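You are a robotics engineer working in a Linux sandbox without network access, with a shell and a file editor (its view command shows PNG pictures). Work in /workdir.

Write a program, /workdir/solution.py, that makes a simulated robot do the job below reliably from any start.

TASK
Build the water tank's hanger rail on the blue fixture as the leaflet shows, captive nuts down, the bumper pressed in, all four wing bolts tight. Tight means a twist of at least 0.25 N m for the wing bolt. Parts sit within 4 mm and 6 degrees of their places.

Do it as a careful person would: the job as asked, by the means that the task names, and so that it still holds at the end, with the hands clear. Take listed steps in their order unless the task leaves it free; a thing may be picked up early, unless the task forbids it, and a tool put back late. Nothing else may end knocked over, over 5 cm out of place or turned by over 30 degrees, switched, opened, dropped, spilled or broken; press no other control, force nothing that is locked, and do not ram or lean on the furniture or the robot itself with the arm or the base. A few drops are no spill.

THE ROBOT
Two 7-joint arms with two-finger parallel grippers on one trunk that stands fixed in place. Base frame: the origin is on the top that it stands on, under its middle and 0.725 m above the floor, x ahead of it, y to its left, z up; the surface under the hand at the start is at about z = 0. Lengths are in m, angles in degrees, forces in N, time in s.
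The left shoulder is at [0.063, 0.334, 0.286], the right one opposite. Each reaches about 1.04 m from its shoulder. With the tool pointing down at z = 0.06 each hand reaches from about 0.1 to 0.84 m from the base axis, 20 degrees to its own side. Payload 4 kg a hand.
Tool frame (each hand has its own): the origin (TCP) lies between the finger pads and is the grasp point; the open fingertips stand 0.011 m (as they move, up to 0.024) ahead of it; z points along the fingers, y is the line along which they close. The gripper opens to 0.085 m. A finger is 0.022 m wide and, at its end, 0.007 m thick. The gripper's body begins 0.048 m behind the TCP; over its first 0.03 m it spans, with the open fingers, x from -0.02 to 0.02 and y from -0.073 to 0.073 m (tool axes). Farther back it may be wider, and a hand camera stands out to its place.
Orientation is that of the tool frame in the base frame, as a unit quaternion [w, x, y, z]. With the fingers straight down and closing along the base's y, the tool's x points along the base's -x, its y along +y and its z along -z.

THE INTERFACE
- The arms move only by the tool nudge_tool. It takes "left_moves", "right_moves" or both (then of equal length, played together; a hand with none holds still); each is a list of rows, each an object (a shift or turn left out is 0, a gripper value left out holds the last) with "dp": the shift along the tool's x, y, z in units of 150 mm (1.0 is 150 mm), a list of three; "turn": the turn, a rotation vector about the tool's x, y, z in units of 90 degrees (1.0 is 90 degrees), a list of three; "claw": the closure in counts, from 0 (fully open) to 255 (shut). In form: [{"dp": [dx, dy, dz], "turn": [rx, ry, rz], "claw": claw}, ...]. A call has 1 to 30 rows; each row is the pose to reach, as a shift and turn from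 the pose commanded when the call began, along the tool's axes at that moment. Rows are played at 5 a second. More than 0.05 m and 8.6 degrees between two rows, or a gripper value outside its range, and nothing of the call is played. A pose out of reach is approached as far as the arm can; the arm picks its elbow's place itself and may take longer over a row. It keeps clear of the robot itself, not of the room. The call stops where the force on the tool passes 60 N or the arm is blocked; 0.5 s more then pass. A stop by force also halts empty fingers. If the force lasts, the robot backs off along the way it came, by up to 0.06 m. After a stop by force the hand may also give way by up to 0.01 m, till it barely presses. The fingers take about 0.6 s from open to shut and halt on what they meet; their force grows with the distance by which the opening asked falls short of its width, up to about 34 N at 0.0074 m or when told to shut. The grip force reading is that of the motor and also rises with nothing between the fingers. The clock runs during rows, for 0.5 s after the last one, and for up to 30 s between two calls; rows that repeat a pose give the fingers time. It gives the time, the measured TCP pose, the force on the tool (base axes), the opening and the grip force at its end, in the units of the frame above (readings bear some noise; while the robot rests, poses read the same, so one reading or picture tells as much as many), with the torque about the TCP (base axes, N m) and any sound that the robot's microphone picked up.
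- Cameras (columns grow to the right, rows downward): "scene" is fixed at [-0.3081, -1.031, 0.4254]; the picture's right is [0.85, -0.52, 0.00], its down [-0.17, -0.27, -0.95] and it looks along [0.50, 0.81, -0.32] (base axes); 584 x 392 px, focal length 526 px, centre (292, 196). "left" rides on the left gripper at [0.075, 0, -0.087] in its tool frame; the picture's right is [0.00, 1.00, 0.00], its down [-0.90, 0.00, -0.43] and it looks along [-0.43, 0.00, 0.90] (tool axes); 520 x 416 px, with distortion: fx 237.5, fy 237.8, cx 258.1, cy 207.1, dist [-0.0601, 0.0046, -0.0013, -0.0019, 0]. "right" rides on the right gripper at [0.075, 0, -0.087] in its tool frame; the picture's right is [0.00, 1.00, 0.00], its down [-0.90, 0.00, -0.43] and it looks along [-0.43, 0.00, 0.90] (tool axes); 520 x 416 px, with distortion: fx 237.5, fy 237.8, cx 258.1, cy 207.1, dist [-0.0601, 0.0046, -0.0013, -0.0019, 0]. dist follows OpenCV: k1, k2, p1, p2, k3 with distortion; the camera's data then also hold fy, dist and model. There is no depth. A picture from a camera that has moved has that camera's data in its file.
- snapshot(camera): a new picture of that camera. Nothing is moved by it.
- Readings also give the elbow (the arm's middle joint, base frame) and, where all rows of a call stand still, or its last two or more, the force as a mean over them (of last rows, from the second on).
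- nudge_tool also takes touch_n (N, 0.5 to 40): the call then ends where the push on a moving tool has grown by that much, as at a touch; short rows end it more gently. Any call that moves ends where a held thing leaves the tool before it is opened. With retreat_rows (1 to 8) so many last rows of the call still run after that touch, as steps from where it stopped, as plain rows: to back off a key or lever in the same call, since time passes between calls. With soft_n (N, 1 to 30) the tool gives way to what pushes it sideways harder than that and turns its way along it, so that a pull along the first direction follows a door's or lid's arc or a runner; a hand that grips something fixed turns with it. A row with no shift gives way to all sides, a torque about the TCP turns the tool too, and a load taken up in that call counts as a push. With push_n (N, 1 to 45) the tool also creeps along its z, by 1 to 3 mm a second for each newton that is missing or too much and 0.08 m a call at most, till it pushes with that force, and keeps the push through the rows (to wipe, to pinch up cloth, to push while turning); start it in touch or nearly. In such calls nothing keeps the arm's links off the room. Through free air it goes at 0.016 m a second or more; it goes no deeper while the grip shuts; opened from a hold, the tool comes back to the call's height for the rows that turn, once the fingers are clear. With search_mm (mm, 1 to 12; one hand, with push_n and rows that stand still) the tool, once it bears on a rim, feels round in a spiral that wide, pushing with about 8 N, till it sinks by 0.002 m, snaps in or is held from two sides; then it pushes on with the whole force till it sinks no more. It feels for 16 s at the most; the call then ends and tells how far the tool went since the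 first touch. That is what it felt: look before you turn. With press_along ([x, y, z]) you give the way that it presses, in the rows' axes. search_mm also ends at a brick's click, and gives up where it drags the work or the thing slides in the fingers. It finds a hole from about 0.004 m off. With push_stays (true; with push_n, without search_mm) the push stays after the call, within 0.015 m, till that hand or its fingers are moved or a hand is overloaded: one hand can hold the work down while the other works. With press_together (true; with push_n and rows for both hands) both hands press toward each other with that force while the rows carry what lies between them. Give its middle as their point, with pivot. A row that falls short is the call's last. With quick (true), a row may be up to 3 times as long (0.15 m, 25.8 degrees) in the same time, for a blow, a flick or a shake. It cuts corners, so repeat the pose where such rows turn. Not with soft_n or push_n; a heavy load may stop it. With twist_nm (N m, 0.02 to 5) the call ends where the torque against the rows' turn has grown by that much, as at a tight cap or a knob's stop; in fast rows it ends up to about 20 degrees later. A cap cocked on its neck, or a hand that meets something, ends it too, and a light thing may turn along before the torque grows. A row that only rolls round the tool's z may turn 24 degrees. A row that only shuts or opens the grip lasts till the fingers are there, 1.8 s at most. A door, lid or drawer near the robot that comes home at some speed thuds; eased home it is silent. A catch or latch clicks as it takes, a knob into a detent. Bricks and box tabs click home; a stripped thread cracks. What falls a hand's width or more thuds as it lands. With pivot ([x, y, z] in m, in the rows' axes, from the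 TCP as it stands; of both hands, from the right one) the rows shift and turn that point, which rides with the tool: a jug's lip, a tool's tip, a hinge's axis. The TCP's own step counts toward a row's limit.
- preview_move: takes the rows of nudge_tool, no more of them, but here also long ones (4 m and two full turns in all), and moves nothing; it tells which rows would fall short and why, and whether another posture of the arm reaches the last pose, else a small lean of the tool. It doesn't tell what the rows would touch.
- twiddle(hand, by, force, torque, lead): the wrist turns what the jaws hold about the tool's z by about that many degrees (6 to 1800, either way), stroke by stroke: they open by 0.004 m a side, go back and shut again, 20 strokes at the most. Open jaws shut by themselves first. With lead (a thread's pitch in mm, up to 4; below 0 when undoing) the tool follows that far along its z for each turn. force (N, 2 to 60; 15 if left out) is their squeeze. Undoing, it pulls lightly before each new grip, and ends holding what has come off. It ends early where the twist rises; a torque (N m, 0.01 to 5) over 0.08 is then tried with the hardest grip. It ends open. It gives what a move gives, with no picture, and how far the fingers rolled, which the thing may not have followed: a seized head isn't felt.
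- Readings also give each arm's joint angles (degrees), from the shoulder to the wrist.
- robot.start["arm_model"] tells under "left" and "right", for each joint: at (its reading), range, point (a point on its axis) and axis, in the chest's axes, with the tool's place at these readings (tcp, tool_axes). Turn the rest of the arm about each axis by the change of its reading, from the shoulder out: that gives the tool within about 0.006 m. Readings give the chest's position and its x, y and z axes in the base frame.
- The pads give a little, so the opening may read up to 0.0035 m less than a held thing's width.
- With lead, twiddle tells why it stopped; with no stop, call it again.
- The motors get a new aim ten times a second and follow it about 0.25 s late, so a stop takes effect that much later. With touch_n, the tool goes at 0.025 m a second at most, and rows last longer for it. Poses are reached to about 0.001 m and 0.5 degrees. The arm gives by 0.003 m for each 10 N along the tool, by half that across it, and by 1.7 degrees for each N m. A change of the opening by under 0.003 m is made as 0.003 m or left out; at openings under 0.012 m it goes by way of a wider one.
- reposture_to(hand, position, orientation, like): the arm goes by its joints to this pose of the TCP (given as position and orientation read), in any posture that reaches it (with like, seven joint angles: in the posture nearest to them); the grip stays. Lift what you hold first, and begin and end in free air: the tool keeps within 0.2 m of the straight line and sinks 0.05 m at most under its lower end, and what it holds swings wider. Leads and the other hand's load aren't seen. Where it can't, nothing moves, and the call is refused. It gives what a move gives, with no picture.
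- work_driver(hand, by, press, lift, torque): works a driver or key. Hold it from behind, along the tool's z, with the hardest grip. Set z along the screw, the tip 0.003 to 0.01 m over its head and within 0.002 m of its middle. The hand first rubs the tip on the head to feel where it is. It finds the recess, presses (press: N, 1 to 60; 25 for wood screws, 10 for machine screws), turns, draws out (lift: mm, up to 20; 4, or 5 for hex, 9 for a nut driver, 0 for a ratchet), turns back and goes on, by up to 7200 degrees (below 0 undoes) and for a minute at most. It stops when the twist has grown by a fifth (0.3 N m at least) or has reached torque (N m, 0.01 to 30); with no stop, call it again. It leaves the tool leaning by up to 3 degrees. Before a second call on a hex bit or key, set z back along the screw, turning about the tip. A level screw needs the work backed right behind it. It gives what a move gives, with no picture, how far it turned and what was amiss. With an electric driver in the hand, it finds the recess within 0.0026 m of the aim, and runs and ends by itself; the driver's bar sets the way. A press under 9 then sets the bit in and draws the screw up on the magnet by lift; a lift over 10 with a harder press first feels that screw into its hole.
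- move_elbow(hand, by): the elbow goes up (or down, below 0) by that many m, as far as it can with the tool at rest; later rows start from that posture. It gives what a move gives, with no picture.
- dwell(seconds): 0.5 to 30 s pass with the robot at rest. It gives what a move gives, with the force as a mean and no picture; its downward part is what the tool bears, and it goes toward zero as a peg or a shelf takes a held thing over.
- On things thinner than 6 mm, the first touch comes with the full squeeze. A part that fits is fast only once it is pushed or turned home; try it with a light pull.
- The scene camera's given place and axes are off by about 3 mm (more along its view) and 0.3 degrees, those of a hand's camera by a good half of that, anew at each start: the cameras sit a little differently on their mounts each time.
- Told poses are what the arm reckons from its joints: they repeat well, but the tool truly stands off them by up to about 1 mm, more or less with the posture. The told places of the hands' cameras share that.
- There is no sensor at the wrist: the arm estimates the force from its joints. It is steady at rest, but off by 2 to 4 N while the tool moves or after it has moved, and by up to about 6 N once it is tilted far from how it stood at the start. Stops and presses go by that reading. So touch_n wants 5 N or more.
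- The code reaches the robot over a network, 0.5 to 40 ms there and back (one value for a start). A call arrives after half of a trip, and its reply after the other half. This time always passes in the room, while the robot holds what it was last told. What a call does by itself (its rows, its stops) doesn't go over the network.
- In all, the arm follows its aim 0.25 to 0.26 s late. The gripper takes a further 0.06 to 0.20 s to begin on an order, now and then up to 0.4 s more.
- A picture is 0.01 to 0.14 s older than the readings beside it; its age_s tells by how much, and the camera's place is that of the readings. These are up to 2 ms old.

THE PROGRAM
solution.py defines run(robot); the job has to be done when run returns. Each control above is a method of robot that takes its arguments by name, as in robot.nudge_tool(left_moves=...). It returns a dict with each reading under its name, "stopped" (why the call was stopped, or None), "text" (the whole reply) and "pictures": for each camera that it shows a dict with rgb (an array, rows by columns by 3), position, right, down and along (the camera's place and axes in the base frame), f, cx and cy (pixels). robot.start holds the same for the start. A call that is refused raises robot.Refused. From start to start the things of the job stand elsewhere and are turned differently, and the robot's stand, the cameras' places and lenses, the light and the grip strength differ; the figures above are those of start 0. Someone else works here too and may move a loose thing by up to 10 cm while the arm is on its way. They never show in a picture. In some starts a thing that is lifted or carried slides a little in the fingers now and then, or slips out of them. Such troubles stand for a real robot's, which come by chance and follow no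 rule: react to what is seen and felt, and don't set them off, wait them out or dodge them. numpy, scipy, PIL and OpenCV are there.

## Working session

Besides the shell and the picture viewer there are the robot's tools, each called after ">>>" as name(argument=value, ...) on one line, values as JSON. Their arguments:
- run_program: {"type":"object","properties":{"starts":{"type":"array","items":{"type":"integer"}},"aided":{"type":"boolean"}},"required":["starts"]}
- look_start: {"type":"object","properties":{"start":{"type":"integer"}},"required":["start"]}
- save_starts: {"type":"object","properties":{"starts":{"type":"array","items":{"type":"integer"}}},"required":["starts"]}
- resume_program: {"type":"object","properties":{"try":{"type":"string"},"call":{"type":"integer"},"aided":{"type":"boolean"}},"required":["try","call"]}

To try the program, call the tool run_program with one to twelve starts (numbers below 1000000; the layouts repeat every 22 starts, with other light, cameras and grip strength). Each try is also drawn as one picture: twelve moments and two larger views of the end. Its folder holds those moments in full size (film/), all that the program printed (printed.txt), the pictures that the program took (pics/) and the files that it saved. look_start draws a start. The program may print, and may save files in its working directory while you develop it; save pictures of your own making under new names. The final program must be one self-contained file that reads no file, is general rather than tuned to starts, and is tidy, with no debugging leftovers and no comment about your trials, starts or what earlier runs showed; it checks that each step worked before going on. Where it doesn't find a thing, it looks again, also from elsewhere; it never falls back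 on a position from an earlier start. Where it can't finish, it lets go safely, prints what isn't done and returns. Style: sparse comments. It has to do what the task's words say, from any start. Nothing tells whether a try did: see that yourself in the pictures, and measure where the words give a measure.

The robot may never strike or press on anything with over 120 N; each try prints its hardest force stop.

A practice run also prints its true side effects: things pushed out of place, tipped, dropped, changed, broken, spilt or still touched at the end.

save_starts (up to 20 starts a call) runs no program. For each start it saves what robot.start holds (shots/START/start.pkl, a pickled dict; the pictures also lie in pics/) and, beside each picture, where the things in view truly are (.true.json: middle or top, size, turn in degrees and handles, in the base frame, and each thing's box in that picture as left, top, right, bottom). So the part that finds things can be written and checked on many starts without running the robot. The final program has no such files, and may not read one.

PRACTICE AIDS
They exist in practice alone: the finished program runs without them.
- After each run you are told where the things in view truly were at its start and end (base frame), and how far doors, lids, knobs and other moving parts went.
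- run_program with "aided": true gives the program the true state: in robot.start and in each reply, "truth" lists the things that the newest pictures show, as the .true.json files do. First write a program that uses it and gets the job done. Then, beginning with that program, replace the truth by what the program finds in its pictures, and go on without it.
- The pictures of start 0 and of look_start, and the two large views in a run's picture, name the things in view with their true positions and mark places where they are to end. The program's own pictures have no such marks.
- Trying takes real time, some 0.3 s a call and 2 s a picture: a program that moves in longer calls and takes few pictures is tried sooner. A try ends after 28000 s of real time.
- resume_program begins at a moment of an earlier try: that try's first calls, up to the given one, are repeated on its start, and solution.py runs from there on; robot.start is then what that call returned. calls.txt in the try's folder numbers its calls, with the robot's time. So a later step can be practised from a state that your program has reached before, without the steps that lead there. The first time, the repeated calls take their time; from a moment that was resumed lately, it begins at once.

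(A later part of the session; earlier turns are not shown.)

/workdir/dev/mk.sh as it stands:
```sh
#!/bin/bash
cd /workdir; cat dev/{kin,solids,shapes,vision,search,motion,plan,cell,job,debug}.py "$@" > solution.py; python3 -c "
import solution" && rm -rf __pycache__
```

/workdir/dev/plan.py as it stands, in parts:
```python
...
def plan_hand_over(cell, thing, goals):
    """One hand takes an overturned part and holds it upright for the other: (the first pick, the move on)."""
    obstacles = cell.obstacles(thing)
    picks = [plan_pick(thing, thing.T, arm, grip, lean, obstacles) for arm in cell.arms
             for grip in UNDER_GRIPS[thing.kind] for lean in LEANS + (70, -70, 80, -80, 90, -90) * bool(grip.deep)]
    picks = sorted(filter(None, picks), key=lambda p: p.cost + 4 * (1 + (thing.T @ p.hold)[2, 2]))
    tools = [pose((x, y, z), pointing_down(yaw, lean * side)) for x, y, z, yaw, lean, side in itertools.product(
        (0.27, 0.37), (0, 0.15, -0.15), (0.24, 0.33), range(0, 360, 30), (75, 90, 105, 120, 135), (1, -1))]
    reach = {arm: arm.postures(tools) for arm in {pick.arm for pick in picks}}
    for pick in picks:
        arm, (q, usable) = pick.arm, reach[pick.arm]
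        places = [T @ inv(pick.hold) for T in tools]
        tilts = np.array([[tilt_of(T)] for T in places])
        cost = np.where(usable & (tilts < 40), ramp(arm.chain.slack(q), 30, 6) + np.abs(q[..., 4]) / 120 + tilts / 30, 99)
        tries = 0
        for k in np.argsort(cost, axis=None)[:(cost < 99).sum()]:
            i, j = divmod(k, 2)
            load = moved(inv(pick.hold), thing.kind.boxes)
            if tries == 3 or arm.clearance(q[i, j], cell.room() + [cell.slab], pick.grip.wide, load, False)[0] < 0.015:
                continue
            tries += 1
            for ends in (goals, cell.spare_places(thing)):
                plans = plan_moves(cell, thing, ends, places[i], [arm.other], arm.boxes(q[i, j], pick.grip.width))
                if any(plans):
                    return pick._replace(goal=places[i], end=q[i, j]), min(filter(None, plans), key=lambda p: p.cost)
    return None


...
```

```bash
cd /workdir; cat dev/shapes.py dev/kin.py
```

```text
# ---------------------------------------------------------------- shapes
# An edge sample is four rows: its place, the normals of the two faces that meet
# there, and a flag for rims, which count also where they are no outline.

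def samples(places, first, second, rim=False):
    places = np.array(places, float) / 1000
    return np.stack(np.broadcast_arrays(places, first, second, np.full(3, float(rim))), 1)


def prism(outline, z0, z1, step=3.0, rim=False):
    """Edges of an upright prism whose outline (mm) runs counter-clockwise."""
    points = np.array(outline, float)
    sides = np.roll(points, -1, 0) - points
    lengths = np.linalg.norm(sides, axis=1)
    normals = np.c_[sides[:, 1], -sides[:, 0], 0 * lengths] / lengths[:, None]
    heights = np.arange(z0 + step / 2, z1, step)
    out = []
    for k, (p, side, length) in enumerate(zip(points, sides, lengths)):
        n = max(1, round(length / step))
        xy = p + (np.arange(n)[:, None] + 0.5) / n * side
        out += [samples(np.c_[xy, np.full(n, z1)], UP, normals[k], rim),
                samples(np.c_[xy, np.full(n, z0)], -UP, normals[k]),
                samples(np.c_[np.tile(p, (len(heights), 1)), heights], normals[k - 1], normals[k])]
    return np.concatenate(out)


def slab(x, y, z0, z1, step=3.0, rim=False):
    return prism([(x, y), (-x, y), (-x, -y), (x, -y)], z0, z1, step, rim)


def circle(r, n, x=0.0, y=0.0):
    a = np.arange(n) * 2 * np.pi / n
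    return np.c_[x + r * np.cos(a), y + r * np.sin(a)]


def hole(x, y, r, z0, z1):
    """A hole that is seen through; one with no depth stands for a dark hole's rim."""
    edges = prism(circle(r, int(8 + 2 * r), x, y)[::-1], z0, z1, 100, z0 == z1)
    return edges[edges[:, 1, 2] > 0] if z0 == z1 else edges


def lathe(profile, n=32, rim=False):
    """Edges of a turned solid; its profile (r, z in mm) runs from the bottom to the top."""
    profile = np.array(profile, float)
    along = np.diff(profile, axis=0)
    faces = np.vstack([(0, -1), along[:, ::-1] * (1, -1) / np.linalg.norm(along, axis=1)[:, None], (0, 1)])

    def spun(rz, shift=0.0):
        a = (np.arange(n) + shift) * 2 * np.pi / n
        return np.c_[rz[0] * np.cos(a), rz[0] * np.sin(a), np.full(n, rz[1])]

    out = []
    for k, point in enumerate(profile):
        cap, side = sorted(faces[k:k + 2], key=lambda f: -abs(f[1]))
        out.append(samples(spun(point), spun(cap), spun(side), rim and k == len(profile) - 1))
    for point, side, face in zip(profile, along, faces[1:]):
        count = round(np.linalg.norm(side) / 2)
        out += [samples(spun(point + (k + 0.5) / count * side), spun(face, -0.5), spun(face, 0.5))
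                for k in range(count)]
    return np.concatenate(out)


def placed(T, edges):
    out = edges.copy()
    out[:, :3] = edges[:, :3] @ T[:3, :3].T
    out[:, 0] += T[:3, 3]
    return out


def ramp(value, low, high):
    return np.clip((value - low) / (high - low), 0, 1)


def tint(rgb, hue, spread, least):
    """How well colours agree with a hue (degrees) of at least some strength."""
    u, v = rgb[..., 0] - rgb[..., 1], rgb[..., 1] - rgb[..., 2]
    off = np.abs(wrap(np.degrees(np.arctan2(v, u)) - hue))
    return ramp(off, 1.4 * spread, 0.7 * spread) * ramp(chroma(rgb), 0.6 * least, 1.2 * least)


def chroma(rgb):
    return (rgb.max(-1) - rgb.min(-1)) / (rgb.mean(-1) + 0.08)


COLOURS = {
    'blue': lambda rgb: tint(rgb, -117, 30, 0.25),
    'red': lambda rgb: tint(rgb, 6, 16, 0.3),
    'brass': lambda rgb: tint(rgb, 85, 22, 0.25),
    'wood': lambda rgb: tint(rgb, 50, 14, 0.25),
    'black': lambda rgb: ramp(rgb.max(-1), 0.52, 0.36) * ramp(chroma(rgb), 0.45, 0.3),
    'grey': lambda rgb: ramp(chroma(rgb), 0.36, 0.2),
    'ivory': lambda rgb: ramp(chroma(rgb), 0.36, 0.2) * ramp(rgb.mean(-1), 0.35, 0.55),
}


class Kind:
    """A kind of thing. Its frame lies in the face that it is seated on, x along its length."""

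    def __init__(self, name, colour, edges, boxes, face, holes=(), rest=0.0, period=180, least=0.75):
        self.name, self.colour, self.edges, self.boxes = name, COLOURS[colour], np.concatenate(edges), boxes
        self.face, self.holes, self.rest, self.period, self.least = face, holes, rest / 1000, period, least
        points = np.concatenate([corners(B, half) for B, half in boxes])
        self.middle, self.half = (points.max(0) + points.min(0)) / 2, np.ptp(points, axis=0) / 2


FLIP = pose(R=turn('x', 180))
NESTS = (-135, -45, 45, 135)
SLOTS = (-81, -27, 27, 81)
PINS = ((-102, -11), (-78, 11), (78, -11), (102, 11))
STRIP_HOLES = ((-45, 0, 7.7), (45, 0, 7.7), (-12, -11, 3.7), (12, 11, 3.7))
RAIL_HOLES = [(x, 0, 6) for x in NESTS] + [(x, y, 3.25) for x, y in PINS] + [(0, 0, 4.2)]
WING = [(6, 4), (12, 7), (17, 12), (19.5, 18), (18.5, 23), (14.5, 25), (10.5, 23.5), (7, 18.5), (4.5, 14)]
WING_EDGES = placed(pose(R=turn('x', 90)), prism(WING, -2.2, 2.2, 2))

FIXTURE = Kind('fixture', 'blue',
               [slab(190, 45, 0, 6, 5)] + [hole(x, 0, 10.25, 38, 38) for x in NESTS],
               [box((-190, 190), (-45, 45), (0, 6)), box((-172, 172), (-17, 17), (0, 41))]
               + [box((x - 3, x + 3), (y - 3, y + 3), (0, 68)) for x, y in PINS], (190, 45, 6))
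RACK = Kind('rack', 'wood', [slab(85, 70, 0, 5)],
            [box((-85, 85), (-70, 70), (0, 6))]
            + [box((x - 3.5, x + 3.5), (-66, 66), (0, 25)) for x in (-65, -25, 25, 65)], (85, 70, 10), least=0.5)
BOARD = Kind('board', 'wood', [slab(99, 54, 0, 30)], [box((-99, 99), (-54, 54), (0, 30))], (99, 54, 30))
BLOCK = Kind('block', 'wood', [slab(22.5, 22.5, 0, 16)], [box((-23, 23), (-23, 23), (0, 16))],
             (22.5, 22.5, 16), [(0, 0, 13)], period=90)
CARTONS = [Kind('carton', 'wood', [slab(x, 75, 0, 100, 6)], [box((-x, x), (-75, 75), (0, 100))], (x, 75, 100))
           for x in (110, 130)]
EASEL = pose((0, 0, 0.003), turn('x', 60))
LEAFLET = Kind('leaflet', 'ivory', [placed(EASEL @ pose((0, 0.149, 0)), slab(210, 149, -3, 0, 6))],
               moved(EASEL, [box((-216, 216), (0, 305), (-60, 5))]), None)
PLATE = Kind('anchor plate', 'grey',
             [slab(29, 20, 0, 5, 2, True), hole(0, 0, 5, 5, 5), placed(FLIP, hole(0, 0, 4.6, 12.5, 12.5)),
              placed(FLIP, lathe([(8.3, 5), (8.3, 12.5)], 20))],
             [box((-29, 29), (-20, 20), (0, 5)), box((-9, 9), (-9, 9), (-12.5, 0))], (29, 20, 5), rest=25, least=0.55)
RAIL = Kind('rail', 'red', [slab(170, 25, -15, 1.5, 4)] + [hole(*h, 3, 3) for h in RAIL_HOLES],
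            [box((-170, 170), (-25, 25), (-15, 3))], (170, 25, 3), rest=15)
BUMPER = Kind('bumper', 'black',
              [lathe([(12, 0), (12, 11), (11, 13.8), (8.5, 15)]), placed(FLIP, lathe([(4, 1), (4, 5)], 16))],
              [box((-12, 12), (-12, 12), (0, 15)), box((-4, 4), (-4, 4), (-5, 0))], (12, None, 10),
              rest=16, period=0)
PAD, SQUEEZED_PAD = (Kind('pad', 'black', [slab(66, y, 0, 8)] + [hole(*h, 0, 8) for h in STRIP_HOLES[:2]],
                          [box((-66, 66), (-20, 20), (0, 8))], (66, 20, 8), STRIP_HOLES[:2]) for y in (20, 19.3))
BRACKET = Kind('bracket', 'brass',
               [slab(66, 20, 0, 4), slab(2, 20, 5, 34)] + [hole(*h, 0, 4) for h in STRIP_HOLES],
               [box((-66, 66), (-20, 20), (0, 4)), box((-2, 2), (-20, 20), (4, 34))], (66, 20, 4), STRIP_HOLES[:2])
BUSH = Kind('bush', 'ivory',
            [prism(circle(12, 32), 0, 9, 2, True), hole(0, 0, 5.5, 9, 9), placed(FLIP, hole(0, 0, 5.5, 10, 10)),
             placed(FLIP, lathe([(7.5, 1), (7.5, 10)], 24))],
            [box((-12, 12), (-12, 12), (0, 9)), box((-7.5, 7.5), (-7.5, 7.5), (-10, 0))], (12, None, 9),
            [(0, 0, 5.5)], rest=30, period=0)
BOLT = Kind('wing bolt', 'grey',
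            [lathe([(4, -35), (4, -1)]), lathe([(8.8, 0), (7, 14.5)], rim=True), WING_EDGES,
             placed(flat(0, 0, 0, 180), WING_EDGES)],
            [box((-19.5, 19.5), (-2.5, 2.5), (4, 25)), box((-9.5, 9.5), (-9.5, 9.5), (0, 13)),
             box((-4, 4), (-4, 4), (-35, 0))], (19.5, 3, 20), rest=41)
import collections
import contextlib
import copy
import functools
import itertools
import math

import cv2
import numpy as np
from scipy.optimize import linear_sum_assignment
from scipy.spatial.transform import Rotation

HANDS = ('left', 'right')
UP = np.array([0.0, 0.0, 1.0])


# ---------------------------------------------------------------- poses

def pose(p=(0, 0, 0), R=None):
    T = np.eye(4)
    T[:3, 3] = p
    if R is not None:
        T[:3, :3] = R
    return T


def turn(axis, deg):
    return Rotation.from_euler(axis, deg, degrees=True).as_matrix()


def flat(x, y, z, yaw):
    return pose((x, y, z), turn('z', yaw))


def inv(T):
    return pose(-T[:3, :3].T @ T[:3, 3], T[:3, :3].T)


def apply(T, pts):
    return np.asarray(pts, float) @ T[:3, :3].T + T[:3, 3]


def shifted(T, d):
    return pose(T[:3, 3] + d, T[:3, :3])


def yaw_of(T):
    return math.degrees(math.atan2(T[1, 0], T[0, 0]))


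def tilt_of(T):
    return math.degrees(math.acos(np.clip(T[2, 2], -1, 1)))


def rotvec(R):
    return Rotation.from_matrix(R).as_rotvec()


def twist(v):
    return pose(v[:3], Rotation.from_rotvec(v[3:]).as_matrix())


def gap(A, B):
    return (float(np.linalg.norm(A[:3, 3] - B[:3, 3])),
            math.degrees(np.linalg.norm(rotvec(A[:3, :3].T @ B[:3, :3]))))


def between(A, B, t):
    R = A[:3, :3] @ Rotation.from_rotvec(t * rotvec(A[:3, :3].T @ B[:3, :3])).as_matrix()
    return pose(A[:3, 3] + t * (B[:3, 3] - A[:3, 3]), R)


def wrap(deg, period=360.0):
    return (deg + period / 2) % period - period / 2


def pointing_down(yaw, lean=0.0):
    """Tool axes: fingers down, the camera toward `yaw`; a lean above 0 lifts the camera's side."""
    return turn('z', yaw) @ np.diag([1.0, -1.0, -1.0]) @ turn('y', lean)


# ---------------------------------------------------------------- kinematics

class Chain:
    """One arm as a product of turns about its joint axes, for many postures at once."""

    def __init__(self, model, chest):
        self.axis = np.array(model['axis'], float) @ chest[:3, :3].T
        self.axis /= np.linalg.norm(self.axis, axis=1)[:, None]
        self.point = apply(chest, model['point'])
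        u, _, vt = np.linalg.svd(np.array(model['tool_axes'], float).T)
        self.tool = chest @ pose(model['tcp'], u @ vt)
        self.limits = np.array(model['range'], float)
        frames = self.frames(-np.array([model['at']], float))[0]
        self.axis = np.einsum('jab,jb->ja', frames[:, :3, :3], self.axis)
        self.point = np.einsum('jab,jb->ja', frames[:, :3, :3], self.point) + frames[:, :3, 3]
        self.tool = frames[6] @ self.tool
        self.shoulder = np.array([*self.point[0, :2], self.point[1, 2]])
        self.upper = self.point[3, 2] - self.point[1, 2]
        self.fore = self.point[5, 2] - self.point[3, 2]
        self.hand = self.tool[2, 3] - self.point[5, 2]

    def frames(self, q):
        a = np.radians(q)[..., None, None]
        K = np.cross(np.eye(3), self.axis[:, None])
        R = np.eye(3) + np.sin(a) * K + (1 - np.cos(a)) * (K @ K)
        F = np.zeros(q.shape + (4, 4))
        F[..., :3, :3] = R
        F[..., :3, 3] = self.point - np.einsum('njab,jb->nja', R, self.point)
        F[..., 3, 3] = 1
        for j in range(1, 7):
            F[:, j] = F[:, j - 1] @ F[:, j]
        return F

    def forward(self, q):
        """Tool poses, and the joints' points and axes."""
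        F = self.frames(np.atleast_2d(np.asarray(q, float)))
        points = np.einsum('njab,jb->nja', F[..., :3, :3], self.point) + F[..., :3, 3]
        return F[:, 6] @ self.tool, points, np.einsum('njab,jb->nja', F[..., :3, :3], self.axis)

    def seeds(self, T, flip):
        """Elbow-up postures of the ideal arm; `flip` (1 or -1) is the way the wrist bends."""
        w = T[:, :3, 3] - self.hand * T[:, :3, 2] - self.shoulder
        d = np.clip(np.linalg.norm(w, axis=1), 0.2, self.upper + self.fore - 0.003)
        bend = np.arccos((d ** 2 - self.upper ** 2 - self.fore ** 2) / (2 * self.upper * self.fore))
        lift = np.arccos((d ** 2 + self.upper ** 2 - self.fore ** 2) / (2 * self.upper * d))
        q = np.zeros((len(T), 7))
        q[:, 0] = np.arctan2(w[:, 1], w[:, 0]) * self.axis[0, 2]
        q[:, 1] = (np.arctan2(np.hypot(w[:, 0], w[:, 1]), w[:, 2]) - lift) * self.axis[1, 1]
        q[:, 3] = bend * self.axis[3, 1]
        W = self.frames(np.degrees(q))[:, 3, :3, :3].transpose(0, 2, 1) @ T[:, :3, :3] @ self.tool[:3, :3].T
        q[:, 4] = np.arctan2(flip * W[:, 1, 2], flip * W[:, 0, 2]) * self.axis[4, 2]
        q[:, 5] = flip * np.arccos(np.clip(W[:, 2, 2], -1, 1)) * self.axis[5, 1]
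        q[:, 6] = np.arctan2(flip * W[:, 2, 1], -flip * W[:, 2, 0]) * self.axis[6, 2]
        return np.degrees(q)

    def solve(self, T, q, rounds=8):
        """Postures near q that reach the poses T, and which of them do."""
        q = np.array(q, float)
        for _ in range(rounds + 1):
            now, points, axes = self.forward(q)
            spin = Rotation.from_matrix(T[:, :3, :3] @ now[:, :3, :3].transpose(0, 2, 1)).as_rotvec()
            err = np.concatenate([T[:, :3, 3] - now[:, :3, 3], 0.3 * spin], 1)
            miss = np.linalg.norm(err, axis=1)
            if miss.max() < 2e-4:
                break
            J = np.concatenate([np.cross(axes, now[:, None, :3, 3] - points), 0.3 * axes], 2)
            step = J @ np.linalg.solve(J.transpose(0, 2, 1) @ J + 1e-4 * np.eye(6), err[..., None])
            step = np.degrees(step[..., 0])
            q += step * np.minimum(1, 20 / (np.abs(step).max(1) + 1e-9))[:, None]
        return q, miss < 1e-3

    def slack(self, q):
        """Degrees to spare before a joint's stop; the stretched elbow counts as a stop."""
        room = np.minimum(q - self.limits[:, 0], self.limits[:, 1] - q)
        room[..., 3] = np.minimum(3 * (self.limits[3, 1] - q[..., 3]), q[..., 3] - 10)
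        return room.min(-1)
```

```bash
cd /workdir; sed -i 's/(75, 90, 105, 120, 135), (1, -1))\]/(45, 60, 75, 90, 105, 120, 135), (1, -1))]/' dev/plan.py; dev/mk.sh; cat dev/vision.py dev/solids.py; ls runs | tail -5
```

```text
# ---------------------------------------------------------------- pictures

BOX_WIRE = np.array([np.roll((t, a, b), k) for t in np.linspace(-1, 1, 9)
                     for a in (-1, 1) for b in (-1, 1) for k in range(3)])


class View:
    """A hand camera's picture, with where it was taken from and what the robot hides in it."""

    def __init__(self, picture, arm):
        rgb = picture['rgb'].astype(np.float32)
        if arm.white is None:
            upper = rgb[:len(rgb) // 2].reshape(-1, 3)
            arm.white = np.median(upper[upper.mean(1) >= np.median(upper.mean(1))], 0)
        self.rgb = rgb / arm.white
        self.soft = cv2.GaussianBlur(2 * self.rgb - self.rgb.mean(2, keepdims=True), (0, 0), 0.6)
        self.field = edge_field(self.soft).astype(np.float32)
        u, _, vt = np.linalg.svd(np.array([picture[k] for k in ('right', 'down', 'along')], float).T)
        self.told = pose(picture['position'], u @ vt)
        self.arm, self.tool = arm, arm.tool
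        self.focal = np.array([picture['f'], picture.get('fy', picture['f'])])
        self.centre = np.array([picture['cx'], picture['cy']])
        self.lens = picture.get('dist', np.zeros(5))
        hidden = self.shade(moved(self.tool, finger_boxes(arm.width), 0.001) + moved(np.eye(4), POLE, 0.004))
        self.clear = np.pad(1 - hidden[3:-3, 3:-3], 3)
        self.blocks = []

    @property
    def camera(self):
        return self.told @ self.arm.mount

    def pixels(self, points):
        """Where points in the camera's frame show."""
        xy = np.clip(points[..., :2] / np.maximum(points[..., 2:], 0.005), -2, 2)
        x, y = xy[..., 0], xy[..., 1]
        k1, k2, p1, p2, k3 = self.lens
        r2 = x * x + y * y
        k = 1 + r2 * (k1 + r2 * (k2 + r2 * k3))
        bent = np.stack([x * k + 2 * p1 * x * y + p2 * (r2 + 2 * x * x),
                         y * k + 2 * p2 * x * y + p1 * (r2 + 2 * y * y)], -1)
        return bent * self.focal + self.centre

    def project(self, points):
        return self.pixels(apply(inv(self.camera), points))

    def shade(self, boxes):
        """Where in the picture these boxes show."""
        mask = np.zeros(self.rgb.shape[:2], np.float32)
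        for B, half in boxes:
            wire = apply(inv(self.camera) @ B, BOX_WIRE * half)
            wire = wire[wire[:, 2] > 0.01]
            if len(wire) > 2:
                cv2.fillConvexPoly(mask, cv2.convexHull(np.round(self.pixels(wire)).astype(np.int32)), 1)
        return mask

    def among(self, boxes):
        """The same view, knowing that these boxes hide what lies in or behind them."""
        view = copy.copy(self)
        view.blocks = moved(inv(self.camera), boxes, -0.0012)
        return view

    @staticmethod
    def pick(image, uv, way=cv2.INTER_LINEAR):
        if not uv.size:
            return np.zeros(uv.shape[:-1] + image.shape[2:])
        grid = uv.reshape(-1, uv.shape[-2], 2).astype(np.float32)
        parts = [cv2.remap(image, grid[k:k + 30000], None, way) for k in range(0, len(grid), 30000)]
        return np.concatenate(parts).reshape(uv.shape[:-1] + image.shape[2:])

    def outline(self, kind, C):
        """The edges of a thing at C (camera frame) that show: places, pixels and outward directions."""
        edges = placed(C, kind.edges)
        first, second = (np.einsum('na,na->n', edges[:, k], edges[:, 0]) < 0 for k in (1, 2))
        shown = np.where(edges[:, 3, 0] > 0, first, first != second) & (edges[:, 0, 2] > 0.03)
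        edges, places = edges[shown], kind.edges[shown, 0]
        own = moved(C, kind.boxes, -0.0015)
        enter, leave = crossings(np.zeros(3), edges[:, 0], *stack(own + self.blocks))
        passed = np.where(np.arange(enter.shape[1]) < len(own), leave, enter)
        shown = ~((enter < leave) & (enter > 0) & (passed < 1)).any(1)
        edges, places = edges[shown], places[shown]
        uv = self.pixels(edges[:, 0])
        along = self.pixels(edges[:, 0] + 0.001 * np.cross(edges[:, 1], edges[:, 2])) - uv
        out = along[:, ::-1] * (1, -1) / (np.linalg.norm(along, axis=1)[:, None] + 1e-9)
        out *= np.sign(((self.pixels(edges[:, 0] + 0.001 * edges[:, 2]) - uv) * out).sum(1))[:, None]
        free = self.pick(self.clear, uv[:, None] + out[:, None] * np.array([[-2], [0], [2]])).min(1, initial=1) > 0.99
        return places[free], uv[free], out[free]

    def match(self, kind, C, reach):
        """For each edge that shows, the nearest strong step in the picture and how much it counts."""
        places, uv, out = self.outline(kind, C)
        offsets = np.arange(-reach - 1, reach + 1.01, 0.5)
        profile = self.pick(self.soft, uv[:, None] + out[:, None] * offsets[:, None], cv2.INTER_CUBIC)
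        step = np.linalg.norm(profile[:, 2:] - profile[:, :-2], axis=2)
        peak = (step[:, 1:-1] >= step[:, :-2]) & (step[:, 1:-1] > step[:, 2:])
        best = (np.sqrt(step[:, 1:-1]) * peak * np.exp(-0.5 * (offsets[2:-2] / reach) ** 2)).argmax(1)
        rows = np.arange(len(best))
        a, b, c = (step[rows, best + k] for k in range(3))
        off = offsets[best + 2] + np.clip(0.25 * (a - c) / np.minimum(a - 2 * b + c, -1e-6), -0.5, 0.5)
        contrast = b / (profile[rows, best + 2].mean(1) + 0.15)
        return places, uv + out * off[:, None], out, peak[rows, best] * ramp(contrast, 0.04, 0.2)

    def plan(self, z, low, high, size):
        """The picture laid flat at height z: colours, where they are seen, and the grid's places."""
        x, y = np.meshgrid(np.arange(low[0], high[0], size), np.arange(low[1], high[1], size))
        places = np.stack([x, y, np.full_like(x, z)], -1)
        uv = self.project(places)
        return self.pick(self.rgb, uv), self.pick(self.clear, uv), places


def fit_edges(kind, views, relate, count, reaches):
    """Fit `count` unknowns, each about 0 +- 1; relate(x) gives the thing in each camera's frame.

    Returns them, the share of the shown edges that were met, and how many edges show.
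    """
    x = np.zeros(count + 1)
    for reach in reaches:
        found = [view.match(kind, C, reach) for view, C in zip(views, relate(x[:-1]))]
        trust = np.concatenate([f[3] for f in found])
        if len(trust) < 8:
            return x[:-1], 0.0, len(trust)

        def misses(x):
            return np.concatenate([((view.pixels(apply(C, places)) - uv) * out).sum(1) + 0.3 * x[-1]
                                   for view, C, (places, uv, out, _) in zip(views, relate(x[:-1]), found)])

        miss = misses(x)
        share = min(1.0, 150 / len(trust))
        J = np.stack([(misses(x + 0.01 * e) - miss) / 0.01 for e in np.eye(len(x))], 1)
        step = np.zeros(len(x))
        for _ in range(4):
            weight = share * trust / (1 + ((miss + J @ step) / (0.3 * reach)) ** 2)
            step = -np.linalg.solve(J.T @ (J * weight[:, None]) + np.eye(len(x)), J.T @ (weight * miss) + x)
        x = x + step
    met = np.minimum(1, 2 * trust) * (np.abs(misses(x)) < 0.9)
    return x[:-1], float(met.mean()), len(trust)


def fit(kind, T, views, spread, reaches=(4, 3, 2, 1.5, 1.5), about=None):
    """Move a thing onto its edges; `spread` is how far it may be off (x, y, z in mm, then degrees).

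    The spread counts in the thing's own frame, or in the frame `about`.
    """
    about = T if about is None else about
    scale = np.array(spread) * np.repeat([0.001, np.pi / 180], 3)
    backs, inner = [inv(view.camera) @ about for view in views], inv(about) @ T

    def relate(x):
        D = twist(x * scale) @ inner
        return [back @ D for back in backs]

    x, met, shown = fit_edges(kind, views, relate, 6, reaches)
    return about @ twist(x * scale) @ inner, met, shown


def hunt(kind, T, views, spans, about=None):
    """The pose near T whose edges agree best with the pictures, from a grid of (span, step) per axis."""
    axes = [np.arange(-(span // step), span // step + 1) * step if span else [0.0] for span, step in spans]
    grid = np.array(list(itertools.product(*axes)))
    turns = Rotation.from_rotvec(np.radians(grid[:, 3:])).as_matrix()
    about = T if about is None else about
    inner = inv(about) @ T
    score, total = np.zeros(len(grid)), 0
    for view in views:
        C = inv(view.camera) @ about
        places, _, out = view.outline(kind, C @ inner)
        keep = slice(None, None, len(places) // 90 + 1)
        angle = 2 * np.arctan2(out[keep, 1], out[keep, 0])
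        uv = view.pixels(apply(C, apply(inner, places[keep]) @ turns.transpose(0, 2, 1) + grid[:, None, :3] / 1000))
        field = view.pick(view.field, uv)
        score += ((field[..., 0] * np.cos(angle) + field[..., 1] * np.sin(angle)) * view.pick(view.clear, uv)).sum(1)
        total += len(angle)
    far = np.linalg.norm(grid / np.maximum(np.abs(grid).max(0), 1), axis=1)
    best = np.argmax(score / max(total, 1) - 0.05 * far)
    return about @ pose(grid[best, :3] / 1000, turns[best]) @ inner


@functools.lru_cache(None)
def stencils(kind, size, yaw):
    """Masks for a thing seen from above: its top face, what lies round it, and its edges' directions."""
    hx, hy, _ = kind.face
    mm = 1000 * size
    n = int((math.hypot(hx, hy or 0) + 10) / mm) + 1
    grid = np.stack(np.meshgrid(*[np.arange(-n, n + 1) * mm] * 2), -1) @ turn('z', yaw)[:2, :2]
    x, y = grid[..., 0], grid[..., 1]
    depth = hx - np.hypot(x, y) if hy is None else np.minimum(hx - np.abs(x), hy - np.abs(y))
    for cx, cy, r in kind.holes:
        depth = np.minimum(depth, np.hypot(x - cx, y - cy) - r)
    inside = ramp(depth, 0, 2) * (1 - 0.85 * ramp(depth, 10, 14))
    around = ramp(depth, 0, -2) * ramp(depth, -10, -7)
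    band = ramp(np.abs(depth), 1.3 * mm, 0.3 * mm)
    angle = 2 * np.arctan2(*np.gradient(depth))
    masks = inside / inside.sum(), around / around.sum(), band * np.cos(angle), band * np.sin(angle)
    return [(mask / (1 if k < 2 else band.sum())).astype(np.float32) for k, mask in enumerate(masks)]


def edge_field(rgb):
    """Edges as vectors of twice their direction, up to 1 long."""
    gx, gy = (cv2.Sobel(rgb, cv2.CV_32F, *d) / 8 for d in ((1, 0), (0, 1)))
    field = np.dstack([(gx * gx - gy * gy).sum(2), 2 * (gx * gy).sum(2)])
    size = np.linalg.norm(field, axis=2) + 1e-9
    return field * (ramp(np.sqrt(size) / (rgb.mean(2) + 0.15), 0.02, 0.12) / size)[..., None]


def spot(kind, view, z, low, high, count):
    """The likeliest places of a thing that lies level at height z, as (score, pose)."""
    hx, hy, top = kind.face
    size = float(np.clip(hx / 20000, 0.001, 0.003))
    edge = math.hypot(hx, hy or 0) / 1000 + 0.012
    rgb, seen, places = view.plan(z + top / 1000, np.array(low) - edge, np.array(high) + edge, size)
    both = np.dstack([kind.colour(rgb) * seen, seen]).astype(np.float32)
    field = (edge_field(rgb) * seen[..., None]).astype(np.float32)
    best, best_yaw = np.zeros(seen.shape), np.zeros(seen.shape)
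    for yaw in np.arange(0, kind.period or 1, min(6, 360 // hx)):
        inside, around, *edges = (cv2.filter2D(image, -1, mask, borderType=cv2.BORDER_CONSTANT) for image, mask in
                                  zip((both, both, field[..., 0], field[..., 1]), stencils(kind, size, yaw)))
        filled = inside[..., 0] / np.maximum(inside[..., 1], 0.75)
        spilt = around[..., 0] / np.maximum(around[..., 1], 0.1)
        score = (filled * (1 + sum(edges) / np.maximum(around[..., 1], 0.75)) - spilt) / 2
        score *= ramp(around[..., 1], 0.4, 0.7)
        best_yaw[score > best] = yaw
        best = np.maximum(best, score)
    best[((places[..., :2] < low) | (places[..., :2] > high)).any(-1)] = 0
    out = []
    while len(out) < count and best.max() > 0.2:
        at = np.unravel_index(best.argmax(), best.shape)
        out.append((float(best[at]), flat(*places[at][:2], z, best_yaw[at])))
        local = np.abs(apply(inv(out[-1][1]), places)[..., :2]) * 1000
        best[(local < 1.5 * np.array([hx, hy or hx])).all(-1)] = 0
    return out


def calibrate(views, T):
    """Fit the fixture's place and how the cameras sit on their mounts; returns the place and the share met."""
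    arms = list({view.arm.name: view.arm for view in views}.values())
    level, loose = np.array([0.005, 0.005, 0, 0, 0, 0.03]), np.repeat([0.0015, 0.002], 3)

    def unpack(x):
        return T @ twist(x[:6] * level), {arm: twist(v * loose) for arm, v in zip(arms, x[6:].reshape(-1, 6))}

    def relate(x):
        where, mounts = unpack(x)
        return [inv(view.told @ mounts[view.arm]) @ where for view in views]

    x, met, _ = fit_edges(FIXTURE, views, relate, 6 + 6 * len(arms), (6, 4, 3, 2, 1.5, 1.5))
    where, mounts = unpack(x)
    for arm in arms:
        arm.mount = mounts[arm]
    return where, met


# ---------------------------------------------------------------- solids

def box(x, y, z):
    """A box as (pose, half sizes), from its spans in millimetres."""
    span = np.array([x, y, z], float) / 1000
    return pose(span.mean(1)), np.abs(span[:, 1] - span[:, 0]) / 2


def moved(T, boxes, grow=0.0):
    return [(T @ B, half + grow) for B, half in boxes]


def stack(boxes):
    return np.array([B for B, _ in boxes]), np.array([half for _, half in boxes])


def corners(B, half):
    return apply(B, np.array(list(itertools.product((-1, 1), repeat=3))) * half)


def ball_gaps(centres, radii, B, half):
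    """Distances between balls (..., n) and boxes (..., m), as (..., n, m)."""
    d = centres[..., :, None, :] - B[..., None, :, :3, 3]
    local = np.abs(np.einsum('...nma,...mab->...nmb', d, B[..., :3, :3])) - half
    return np.linalg.norm(np.maximum(local, 0), axis=-1) + np.minimum(local.max(-1), 0) - radii[:, None]


def box_gaps(A, a, B, b):
    """Separation of pairs of boxes, by the widest gap along a separating axis."""
    R = A[:, :3, :3].transpose(0, 2, 1) @ B[:, :3, :3]
    t = np.einsum('na,nab->nb', B[:, :3, 3] - A[:, :3, 3], A[:, :3, :3])
    cols = R.transpose(0, 2, 1)
    crossed = np.cross(np.eye(3)[None, :, None], cols[:, None]).reshape(len(A), 9, 3)
    axes = np.concatenate([np.broadcast_to(np.eye(3), R.shape), cols, crossed], 1)
    size = np.linalg.norm(axes, axis=2)
    reach = (np.abs(axes) * a[:, None]).sum(2) + (np.abs(axes @ R) * b[:, None]).sum(2)
    wide = (np.abs((axes * t[:, None]).sum(2)) - reach) / np.maximum(size, 1e-3)
    return np.where(size > 1e-3, wide, -1).max(1)


def crossings(eye, points, B, half):
    """Where the rays from the eye to points (at 1) enter and leave each box; they miss it where enter > leave."""
    start = np.einsum('ma,mab->mb', eye - B[:, :3, 3], B[:, :3, :3])
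    ray = np.einsum('na,mab->nmb', points - eye, B[:, :3, :3]) + 1e-9
    near, far = (-half - start) / ray, (half - start) / ray
    return np.minimum(near, far).max(2), np.maximum(near, far).min(2)


def tip_ahead(width):
    """How far the fingertips stand ahead of the TCP at this opening."""
    return math.sqrt(0.05715 ** 2 - (width / 2 - 0.0052) ** 2) - 0.0323


def finger_boxes(width):
    """Pad ends, pads, knuckles, links and palm in the tool frame."""
    w, t = 500 * width, 1000 * tip_ahead(width)
    spans = [(11, w, w + 7.5, t - 7, t), (11, w, w + 13.5, t - 38, t - 6),
             (15, w + 1, w + 32, -50, t - 37), (19.5, min(w, 8), w + 14, -60, t - 39)]
    out = [box((-x, x), (s * y0, s * y1), (z0, z1)) for x, y0, y1, z0, z1 in spans for s in (1, -1)]
    return out + [box((-20, 20), (-max(68, w + 32), max(68, w + 32)), (-100, -48))]


CAMERA = pose((0.075, 0, -0.087), turn('y', -25.5) @ turn('z', 90))
HAND_BODY = [(CAMERA @ pose((0, 0, -0.013)), np.array([0.016, 0.016, 0.012])),
             box((36, 68), (-6, 6), (-128, -104)), box((30, 83), (-47, 47), (-166, -142)),
             box((-56, -28), (-16, 16), (-123, -82)), box((-32, 32), (-32, 32), (-150, -100))]
POLE = [box((-95, 78), (-28, 28), (70, 118)), box((-50, 50), (-50, 50), (0, 75)),
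        (pose((-0.085, 0, 0.46), turn('y', -13.5)), np.array([0.022, 0.022, 0.37])),
        box((-230, -70), (-100, 100), (720, 980))]


def hand_boxes(width):
    """The hand with the room that each piece of it should be left."""
    fingers = finger_boxes(width)
    same = np.eye(4)
    return (moved(same, fingers[:2], 0.0004) + moved(same, fingers[2:4], 0.001)
            + moved(same, fingers[4:], 0.003) + moved(same, HAND_BODY, 0.006))


def link_balls(points, tool):
    """Balls along an arm: four for its column and shoulder, then the moving links."""
    foot, shoulder = points[:, 0] * [1, 1, 0], points[:, 0] * [1, 1, 0] + points[:, 1] * UP
    spec = [(foot, shoulder, (0.1, 0.32, 0.54, 0.76), 0.052), (shoulder, shoulder, (0,), 0.068),
            (points[:, 1], points[:, 3], (0.2, 0.35, 0.5, 0.65, 0.8), 0.054), (points[:, 3], points[:, 3], (0,), 0.068),
            (points[:, 3], points[:, 5], (0.2, 0.4, 0.6, 0.8), 0.048), (points[:, 5], points[:, 5], (0,), 0.056),
            (points[:, 5], tool[:, :3, 3], (0.15, 0.3, 0.45, 0.57), 0.043)]
    centres = np.stack([a + t * (b - a) for a, b, ts, _ in spec for t in ts], 1)
    return centres, np.array([r for _, _, ts, r in spec for _ in ts])
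025_start9
026_start0
026_start1
026_start2
026_start3
```

>>> run_program(starts=[2,3,4,6], aided=true)

```text
start 2: the program ran to its end; ended at 1464 s after 571 calls; force stops 0; side effects: none; picture: runs/027_start2/film.png
truly, at the start (base frame, m): welded anchor plate middle [0.102, 0.588, 0.021], turned -119.0 degrees; welded anchor plate middle [0.058, 0.509, 0.021], turned -119.0 degrees; welded anchor plate middle [0.172, 0.549, 0.021], turned -119.0 degrees; welded anchor plate middle [0.128, 0.47, 0.021], turned -119.0 degrees; channel rail middle [0.311, 0.176, 0.009], turned -87.0 degrees; rubber pad middle [0.302, 0.437, 0.004], turned -67.0 degrees; strap bracket middle [0.298, -0.088, 0.017], turned -93.0 degrees; rubber pad middle [0.409, 0.392, 0.004], turned -89.0 degrees; strap bracket middle [0.394, -0.066, 0.017], turned -89.0 degrees; flanged bush middle [0.159, -0.066, 0.03], turned -92.0 degrees; flanged bush middle [0.157, -0.12, 0.03], turned -92.0 degrees; flanged bush middle [0.156, -0.174, 0.03], turned -92.0 degrees; flanged bush middle [0.154, -0.227, 0.03], turned -92.0 degrees; wing bolt middle [0.221, -0.067, 0.036], turned -92.0 degrees; wing bolt middle [0.219, -0.121, 0.036], turned -92.0 degrees; wing bolt middle [0.218, -0.175, 0.036], turned -92.0 degrees
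truly, at the end (base frame, m): channel rail middle [0.21, 0.216, 0.04], turned -90.0 degrees; rubber pad middle [0.21, 0.126, 0.053], turned -90.0 degrees; strap bracket middle [0.21, 0.305, 0.074], turned 91.0 degrees; rubber pad middle [0.21, 0.305, 0.053], turned -89.0 degrees; strap bracket middle [0.21, 0.126, 0.074], turned -90.0 degrees; flanged bush middle [0.21, 0.26, 0.061], turned -29.0 degrees; flanged bush middle [0.21, 0.35, 0.063], turned 166.0 degrees; wing bolt middle [0.21, 0.17, 0.073], turned -45.0 degrees; wing bolt middle [0.21, 0.26, 0.073], turned -60.0 degrees; wing bolt middle [0.214, 0.35, 0.075], turned 150.0 degrees; wing bolt middle [0.209, 0.081, 0.073], turned -135.0 degrees; rubber bumper middle [0.21, 0.216, 0.054], turned 30.0 degrees; parts board middle [0.115, 0.529, 0.012], turned -119.0 degrees; parts board middle [0.391, -0.206, 0.008], turned -75.0 degrees; carton of hose clips middle [0.565, -0.205, 0.055], turned -85.0 degrees
Stopped: a wing bolt was not found again

start 3: the program ran to its end; ended at 1512 s after 695 calls; force stops 0; side effects: none; picture: runs/027_start3/film.png
truly, at the start (base frame, m): welded anchor plate middle [0.112, 0.197, 0.021], turned -88.0 degrees; welded anchor plate middle [0.115, 0.107, 0.021], turned -88.0 degrees; welded anchor plate middle [0.192, 0.199, 0.021], turned -88.0 degrees; welded anchor plate middle [0.195, 0.109, 0.021], turned -88.0 degrees; channel rail middle [0.336, -0.203, 0.009], turned -93.0 degrees; rubber pad middle [0.32, 0.104, 0.004], turned -100.0 degrees; strap bracket middle [0.302, -0.463, 0.017], turned -66.0 degrees; rubber pad middle [0.43, 0.139, 0.004], turned -108.0 degrees; strap bracket middle [0.421, -0.477, 0.017], turned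 -85.0 degrees; flanged bush middle [0.113, -0.436, 0.03], turned -106.0 degrees; flanged bush middle [0.099, -0.488, 0.03], turned -106.0 degrees; flanged bush middle [0.084, -0.54, 0.03], turned -106.0 degrees; flanged bush middle [0.07, -0.592, 0.03], turned -106.0 degrees; wing bolt middle [0.173, -0.453, 0.036], turned -106.0 degrees; wing bolt middle [0.159, -0.505, 0.036], turned -106.0 degrees; wing bolt middle [0.144, -0.557, 0.036], turned -106.0 degrees
truly, at the end (base frame, m): channel rail middle [0.21, -0.185, 0.04], turned -90.0 degrees; rubber pad middle [0.21, -0.095, 0.053], turned -90.0 degrees; strap bracket middle [0.209, -0.275, 0.074], turned -90.0 degrees; rubber pad middle [0.209, -0.275, 0.053], turned -90.0 degrees; strap bracket middle [0.211, -0.095, 0.074], turned -90.0 degrees; flanged bush middle [0.21, -0.32, 0.06], turned -94.0 degrees; flanged bush middle [0.21, -0.23, 0.06], turned -42.0 degrees; wing bolt middle [0.21, -0.23, 0.064], turned -68.0 degrees; wing bolt middle [0.21, -0.32, 0.064], turned -42.0 degrees; wing bolt middle [0.21, -0.14, 0.064], turned -53.0 degrees; wing bolt middle [0.21, -0.05, 0.064], turned -124.0 degrees; rubber bumper middle [0.21, -0.185, 0.054], turned 37.0 degrees; parts board middle [0.12, -0.522, 0.015], turned -105.0 degrees; carton of tank straps middle [0.565, 0.225, 0.05], turned -92.0 degrees; parts board middle [0.154, 0.153, 0.012], turned -88.0 degrees; parts board middle [0.424, -0.608, 0.008], turned -98.0 degrees
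The hanger rail is built and its bolts are tight.

start 4: the program ran to its end; ended at 1410 s after 638 calls; force stops 0; side effects: none; picture: runs/027_start4/film.png
truly, at the start (base frame, m): welded anchor plate middle [0.143, 0.584, 0.021], turned -99.0 degrees; welded anchor plate middle [0.129, 0.495, 0.021], turned -99.0 degrees; welded anchor plate middle [0.222, 0.572, 0.021], turned -99.0 degrees; welded anchor plate middle [0.208, 0.483, 0.021], turned -99.0 degrees; channel rail middle [0.307, 0.249, 0.009], turned -86.0 degrees; rubber pad middle [0.319, 0.528, 0.004], turned -76.0 degrees; strap bracket middle [0.331, -0.067, 0.017], turned -73.0 degrees; rubber pad middle [0.416, 0.525, 0.004], turned -116.0 degrees; strap bracket middle [0.421, -0.109, 0.017], turned -82.0 degrees; flanged bush middle [0.175, -0.054, 0.03], turned -101.0 degrees; flanged bush middle [0.165, -0.107, 0.03], turned -101.0 degrees; flanged bush middle [0.155, -0.16, 0.03], turned -101.0 degrees; flanged bush middle [0.145, -0.213, 0.03], turned -101.0 degrees; wing bolt middle [0.236, -0.066, 0.036], turned -101.0 degrees; wing bolt middle [0.226, -0.119, 0.036], turned -101.0 degrees; wing bolt middle [0.216, -0.172, 0.036], turned -101.0 degrees
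truly, at the end (base frame, m): channel rail middle [0.21, 0.214, 0.04], turned -90.0 degrees; rubber pad middle [0.21, 0.304, 0.053], turned -90.0 degrees; strap bracket middle [0.209, 0.124, 0.074], turned -90.0 degrees; rubber pad middle [0.21, 0.124, 0.053], turned -90.0 degrees; strap bracket middle [0.21, 0.304, 0.074], turned -90.0 degrees; flanged bush middle [0.209, 0.259, 0.06], turned -83.0 degrees; flanged bush middle [0.21, 0.35, 0.06], turned 154.0 degrees; flanged bush middle [0.209, 0.08, 0.06], turned -132.0 degrees; flanged bush middle [0.21, 0.17, 0.06], turned -109.0 degrees; wing bolt middle [0.21, 0.17, 0.064], turned -103.0 degrees; wing bolt middle [0.209, 0.259, 0.064], turned -81.0 degrees; wing bolt middle [0.21, 0.35, 0.073], turned 148.0 degrees; wing bolt middle [0.21, 0.08, 0.064], turned -62.0 degrees; rubber bumper middle [0.088, 0.107, 0.012], turned -92.0 degrees; parts board middle [0.176, 0.533, 0.012], turned -99.0 degrees; parts board middle [0.335, -0.188, 0.008], turned -102.0 degrees
Stopped: a wing bolt does not get tight

start 6: the program ran to its end; ended at 1410 s after 594 calls; force stops 0; side effects: none; picture: runs/027_start6/film.png
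truly, at the start (base frame, m): welded anchor plate middle [0.215, 0.535, 0.021], turned -62.0 degrees; channel rail middle [0.314, 0.252, 0.009], turned -95.0 degrees; rubber pad middle [0.328, 0.542, 0.004], turned -85.0 degrees; strap bracket middle [0.312, -0.045, 0.017], turned -104.0 degrees; rubber pad middle [0.397, 0.537, 0.004], turned -93.0 degrees; strap bracket middle [0.435, -0.096, 0.017], turned -77.0 degrees; flanged bush middle [0.173, -0.023, 0.03], turned -108.0 degrees; flanged bush middle [0.156, -0.074, 0.03], turned -108.0 degrees; flanged bush middle [0.14, -0.125, 0.03], turned -108.0 degrees; flanged bush middle [0.123, -0.177, 0.03], turned -108.0 degrees; wing bolt middle [0.232, -0.042, 0.036], turned -108.0 degrees; wing bolt middle [0.215, -0.093, 0.036], turned -108.0 degrees; wing bolt middle [0.199, -0.144, 0.036], turned -108.0 degrees; wing bolt middle [0.182, -0.196, 0.036], turned -108.0 degrees; rubber bumper middle [0.349, -0.187, 0.021], turned -80.0 degrees; carton of tank straps middle [0.565, 0.625, 0.05], turned -92.0 degrees
truly, at the end (base frame, m): channel rail middle [0.21, 0.215, 0.04], turned -90.0 degrees; rubber pad middle [0.21, 0.305, 0.053], turned 91.0 degrees; strap bracket middle [0.21, 0.126, 0.074], turned -90.0 degrees; rubber pad middle [0.209, 0.124, 0.053], turned -90.0 degrees; strap bracket middle [0.21, 0.305, 0.074], turned -89.0 degrees; flanged bush middle [0.21, 0.26, 0.061], turned -105.0 degrees; flanged bush middle [0.209, 0.35, 0.061], turned -164.0 degrees; flanged bush middle [0.284, 0.143, 0.01], turned 125.0 degrees; flanged bush middle [0.34, 0.028, 0.011], turned -163.0 degrees; wing bolt middle [0.232, -0.042, 0.036], turned -108.0 degrees; wing bolt middle [0.215, -0.093, 0.036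], turned -108.0 degrees; wing bolt middle [0.199, -0.144, 0.036], turned -108.0 degrees; wing bolt middle [0.182, -0.196, 0.036], turned -108.0 degrees; rubber bumper middle [0.21, 0.215, 0.054], turned -80.0 degrees; parts board middle [0.159, 0.556, 0.012], turned -62.0 degrees; parts board middle [0.349, -0.188, 0.008], turned -80.0 degrees
Stopped: a bush was not found again
```

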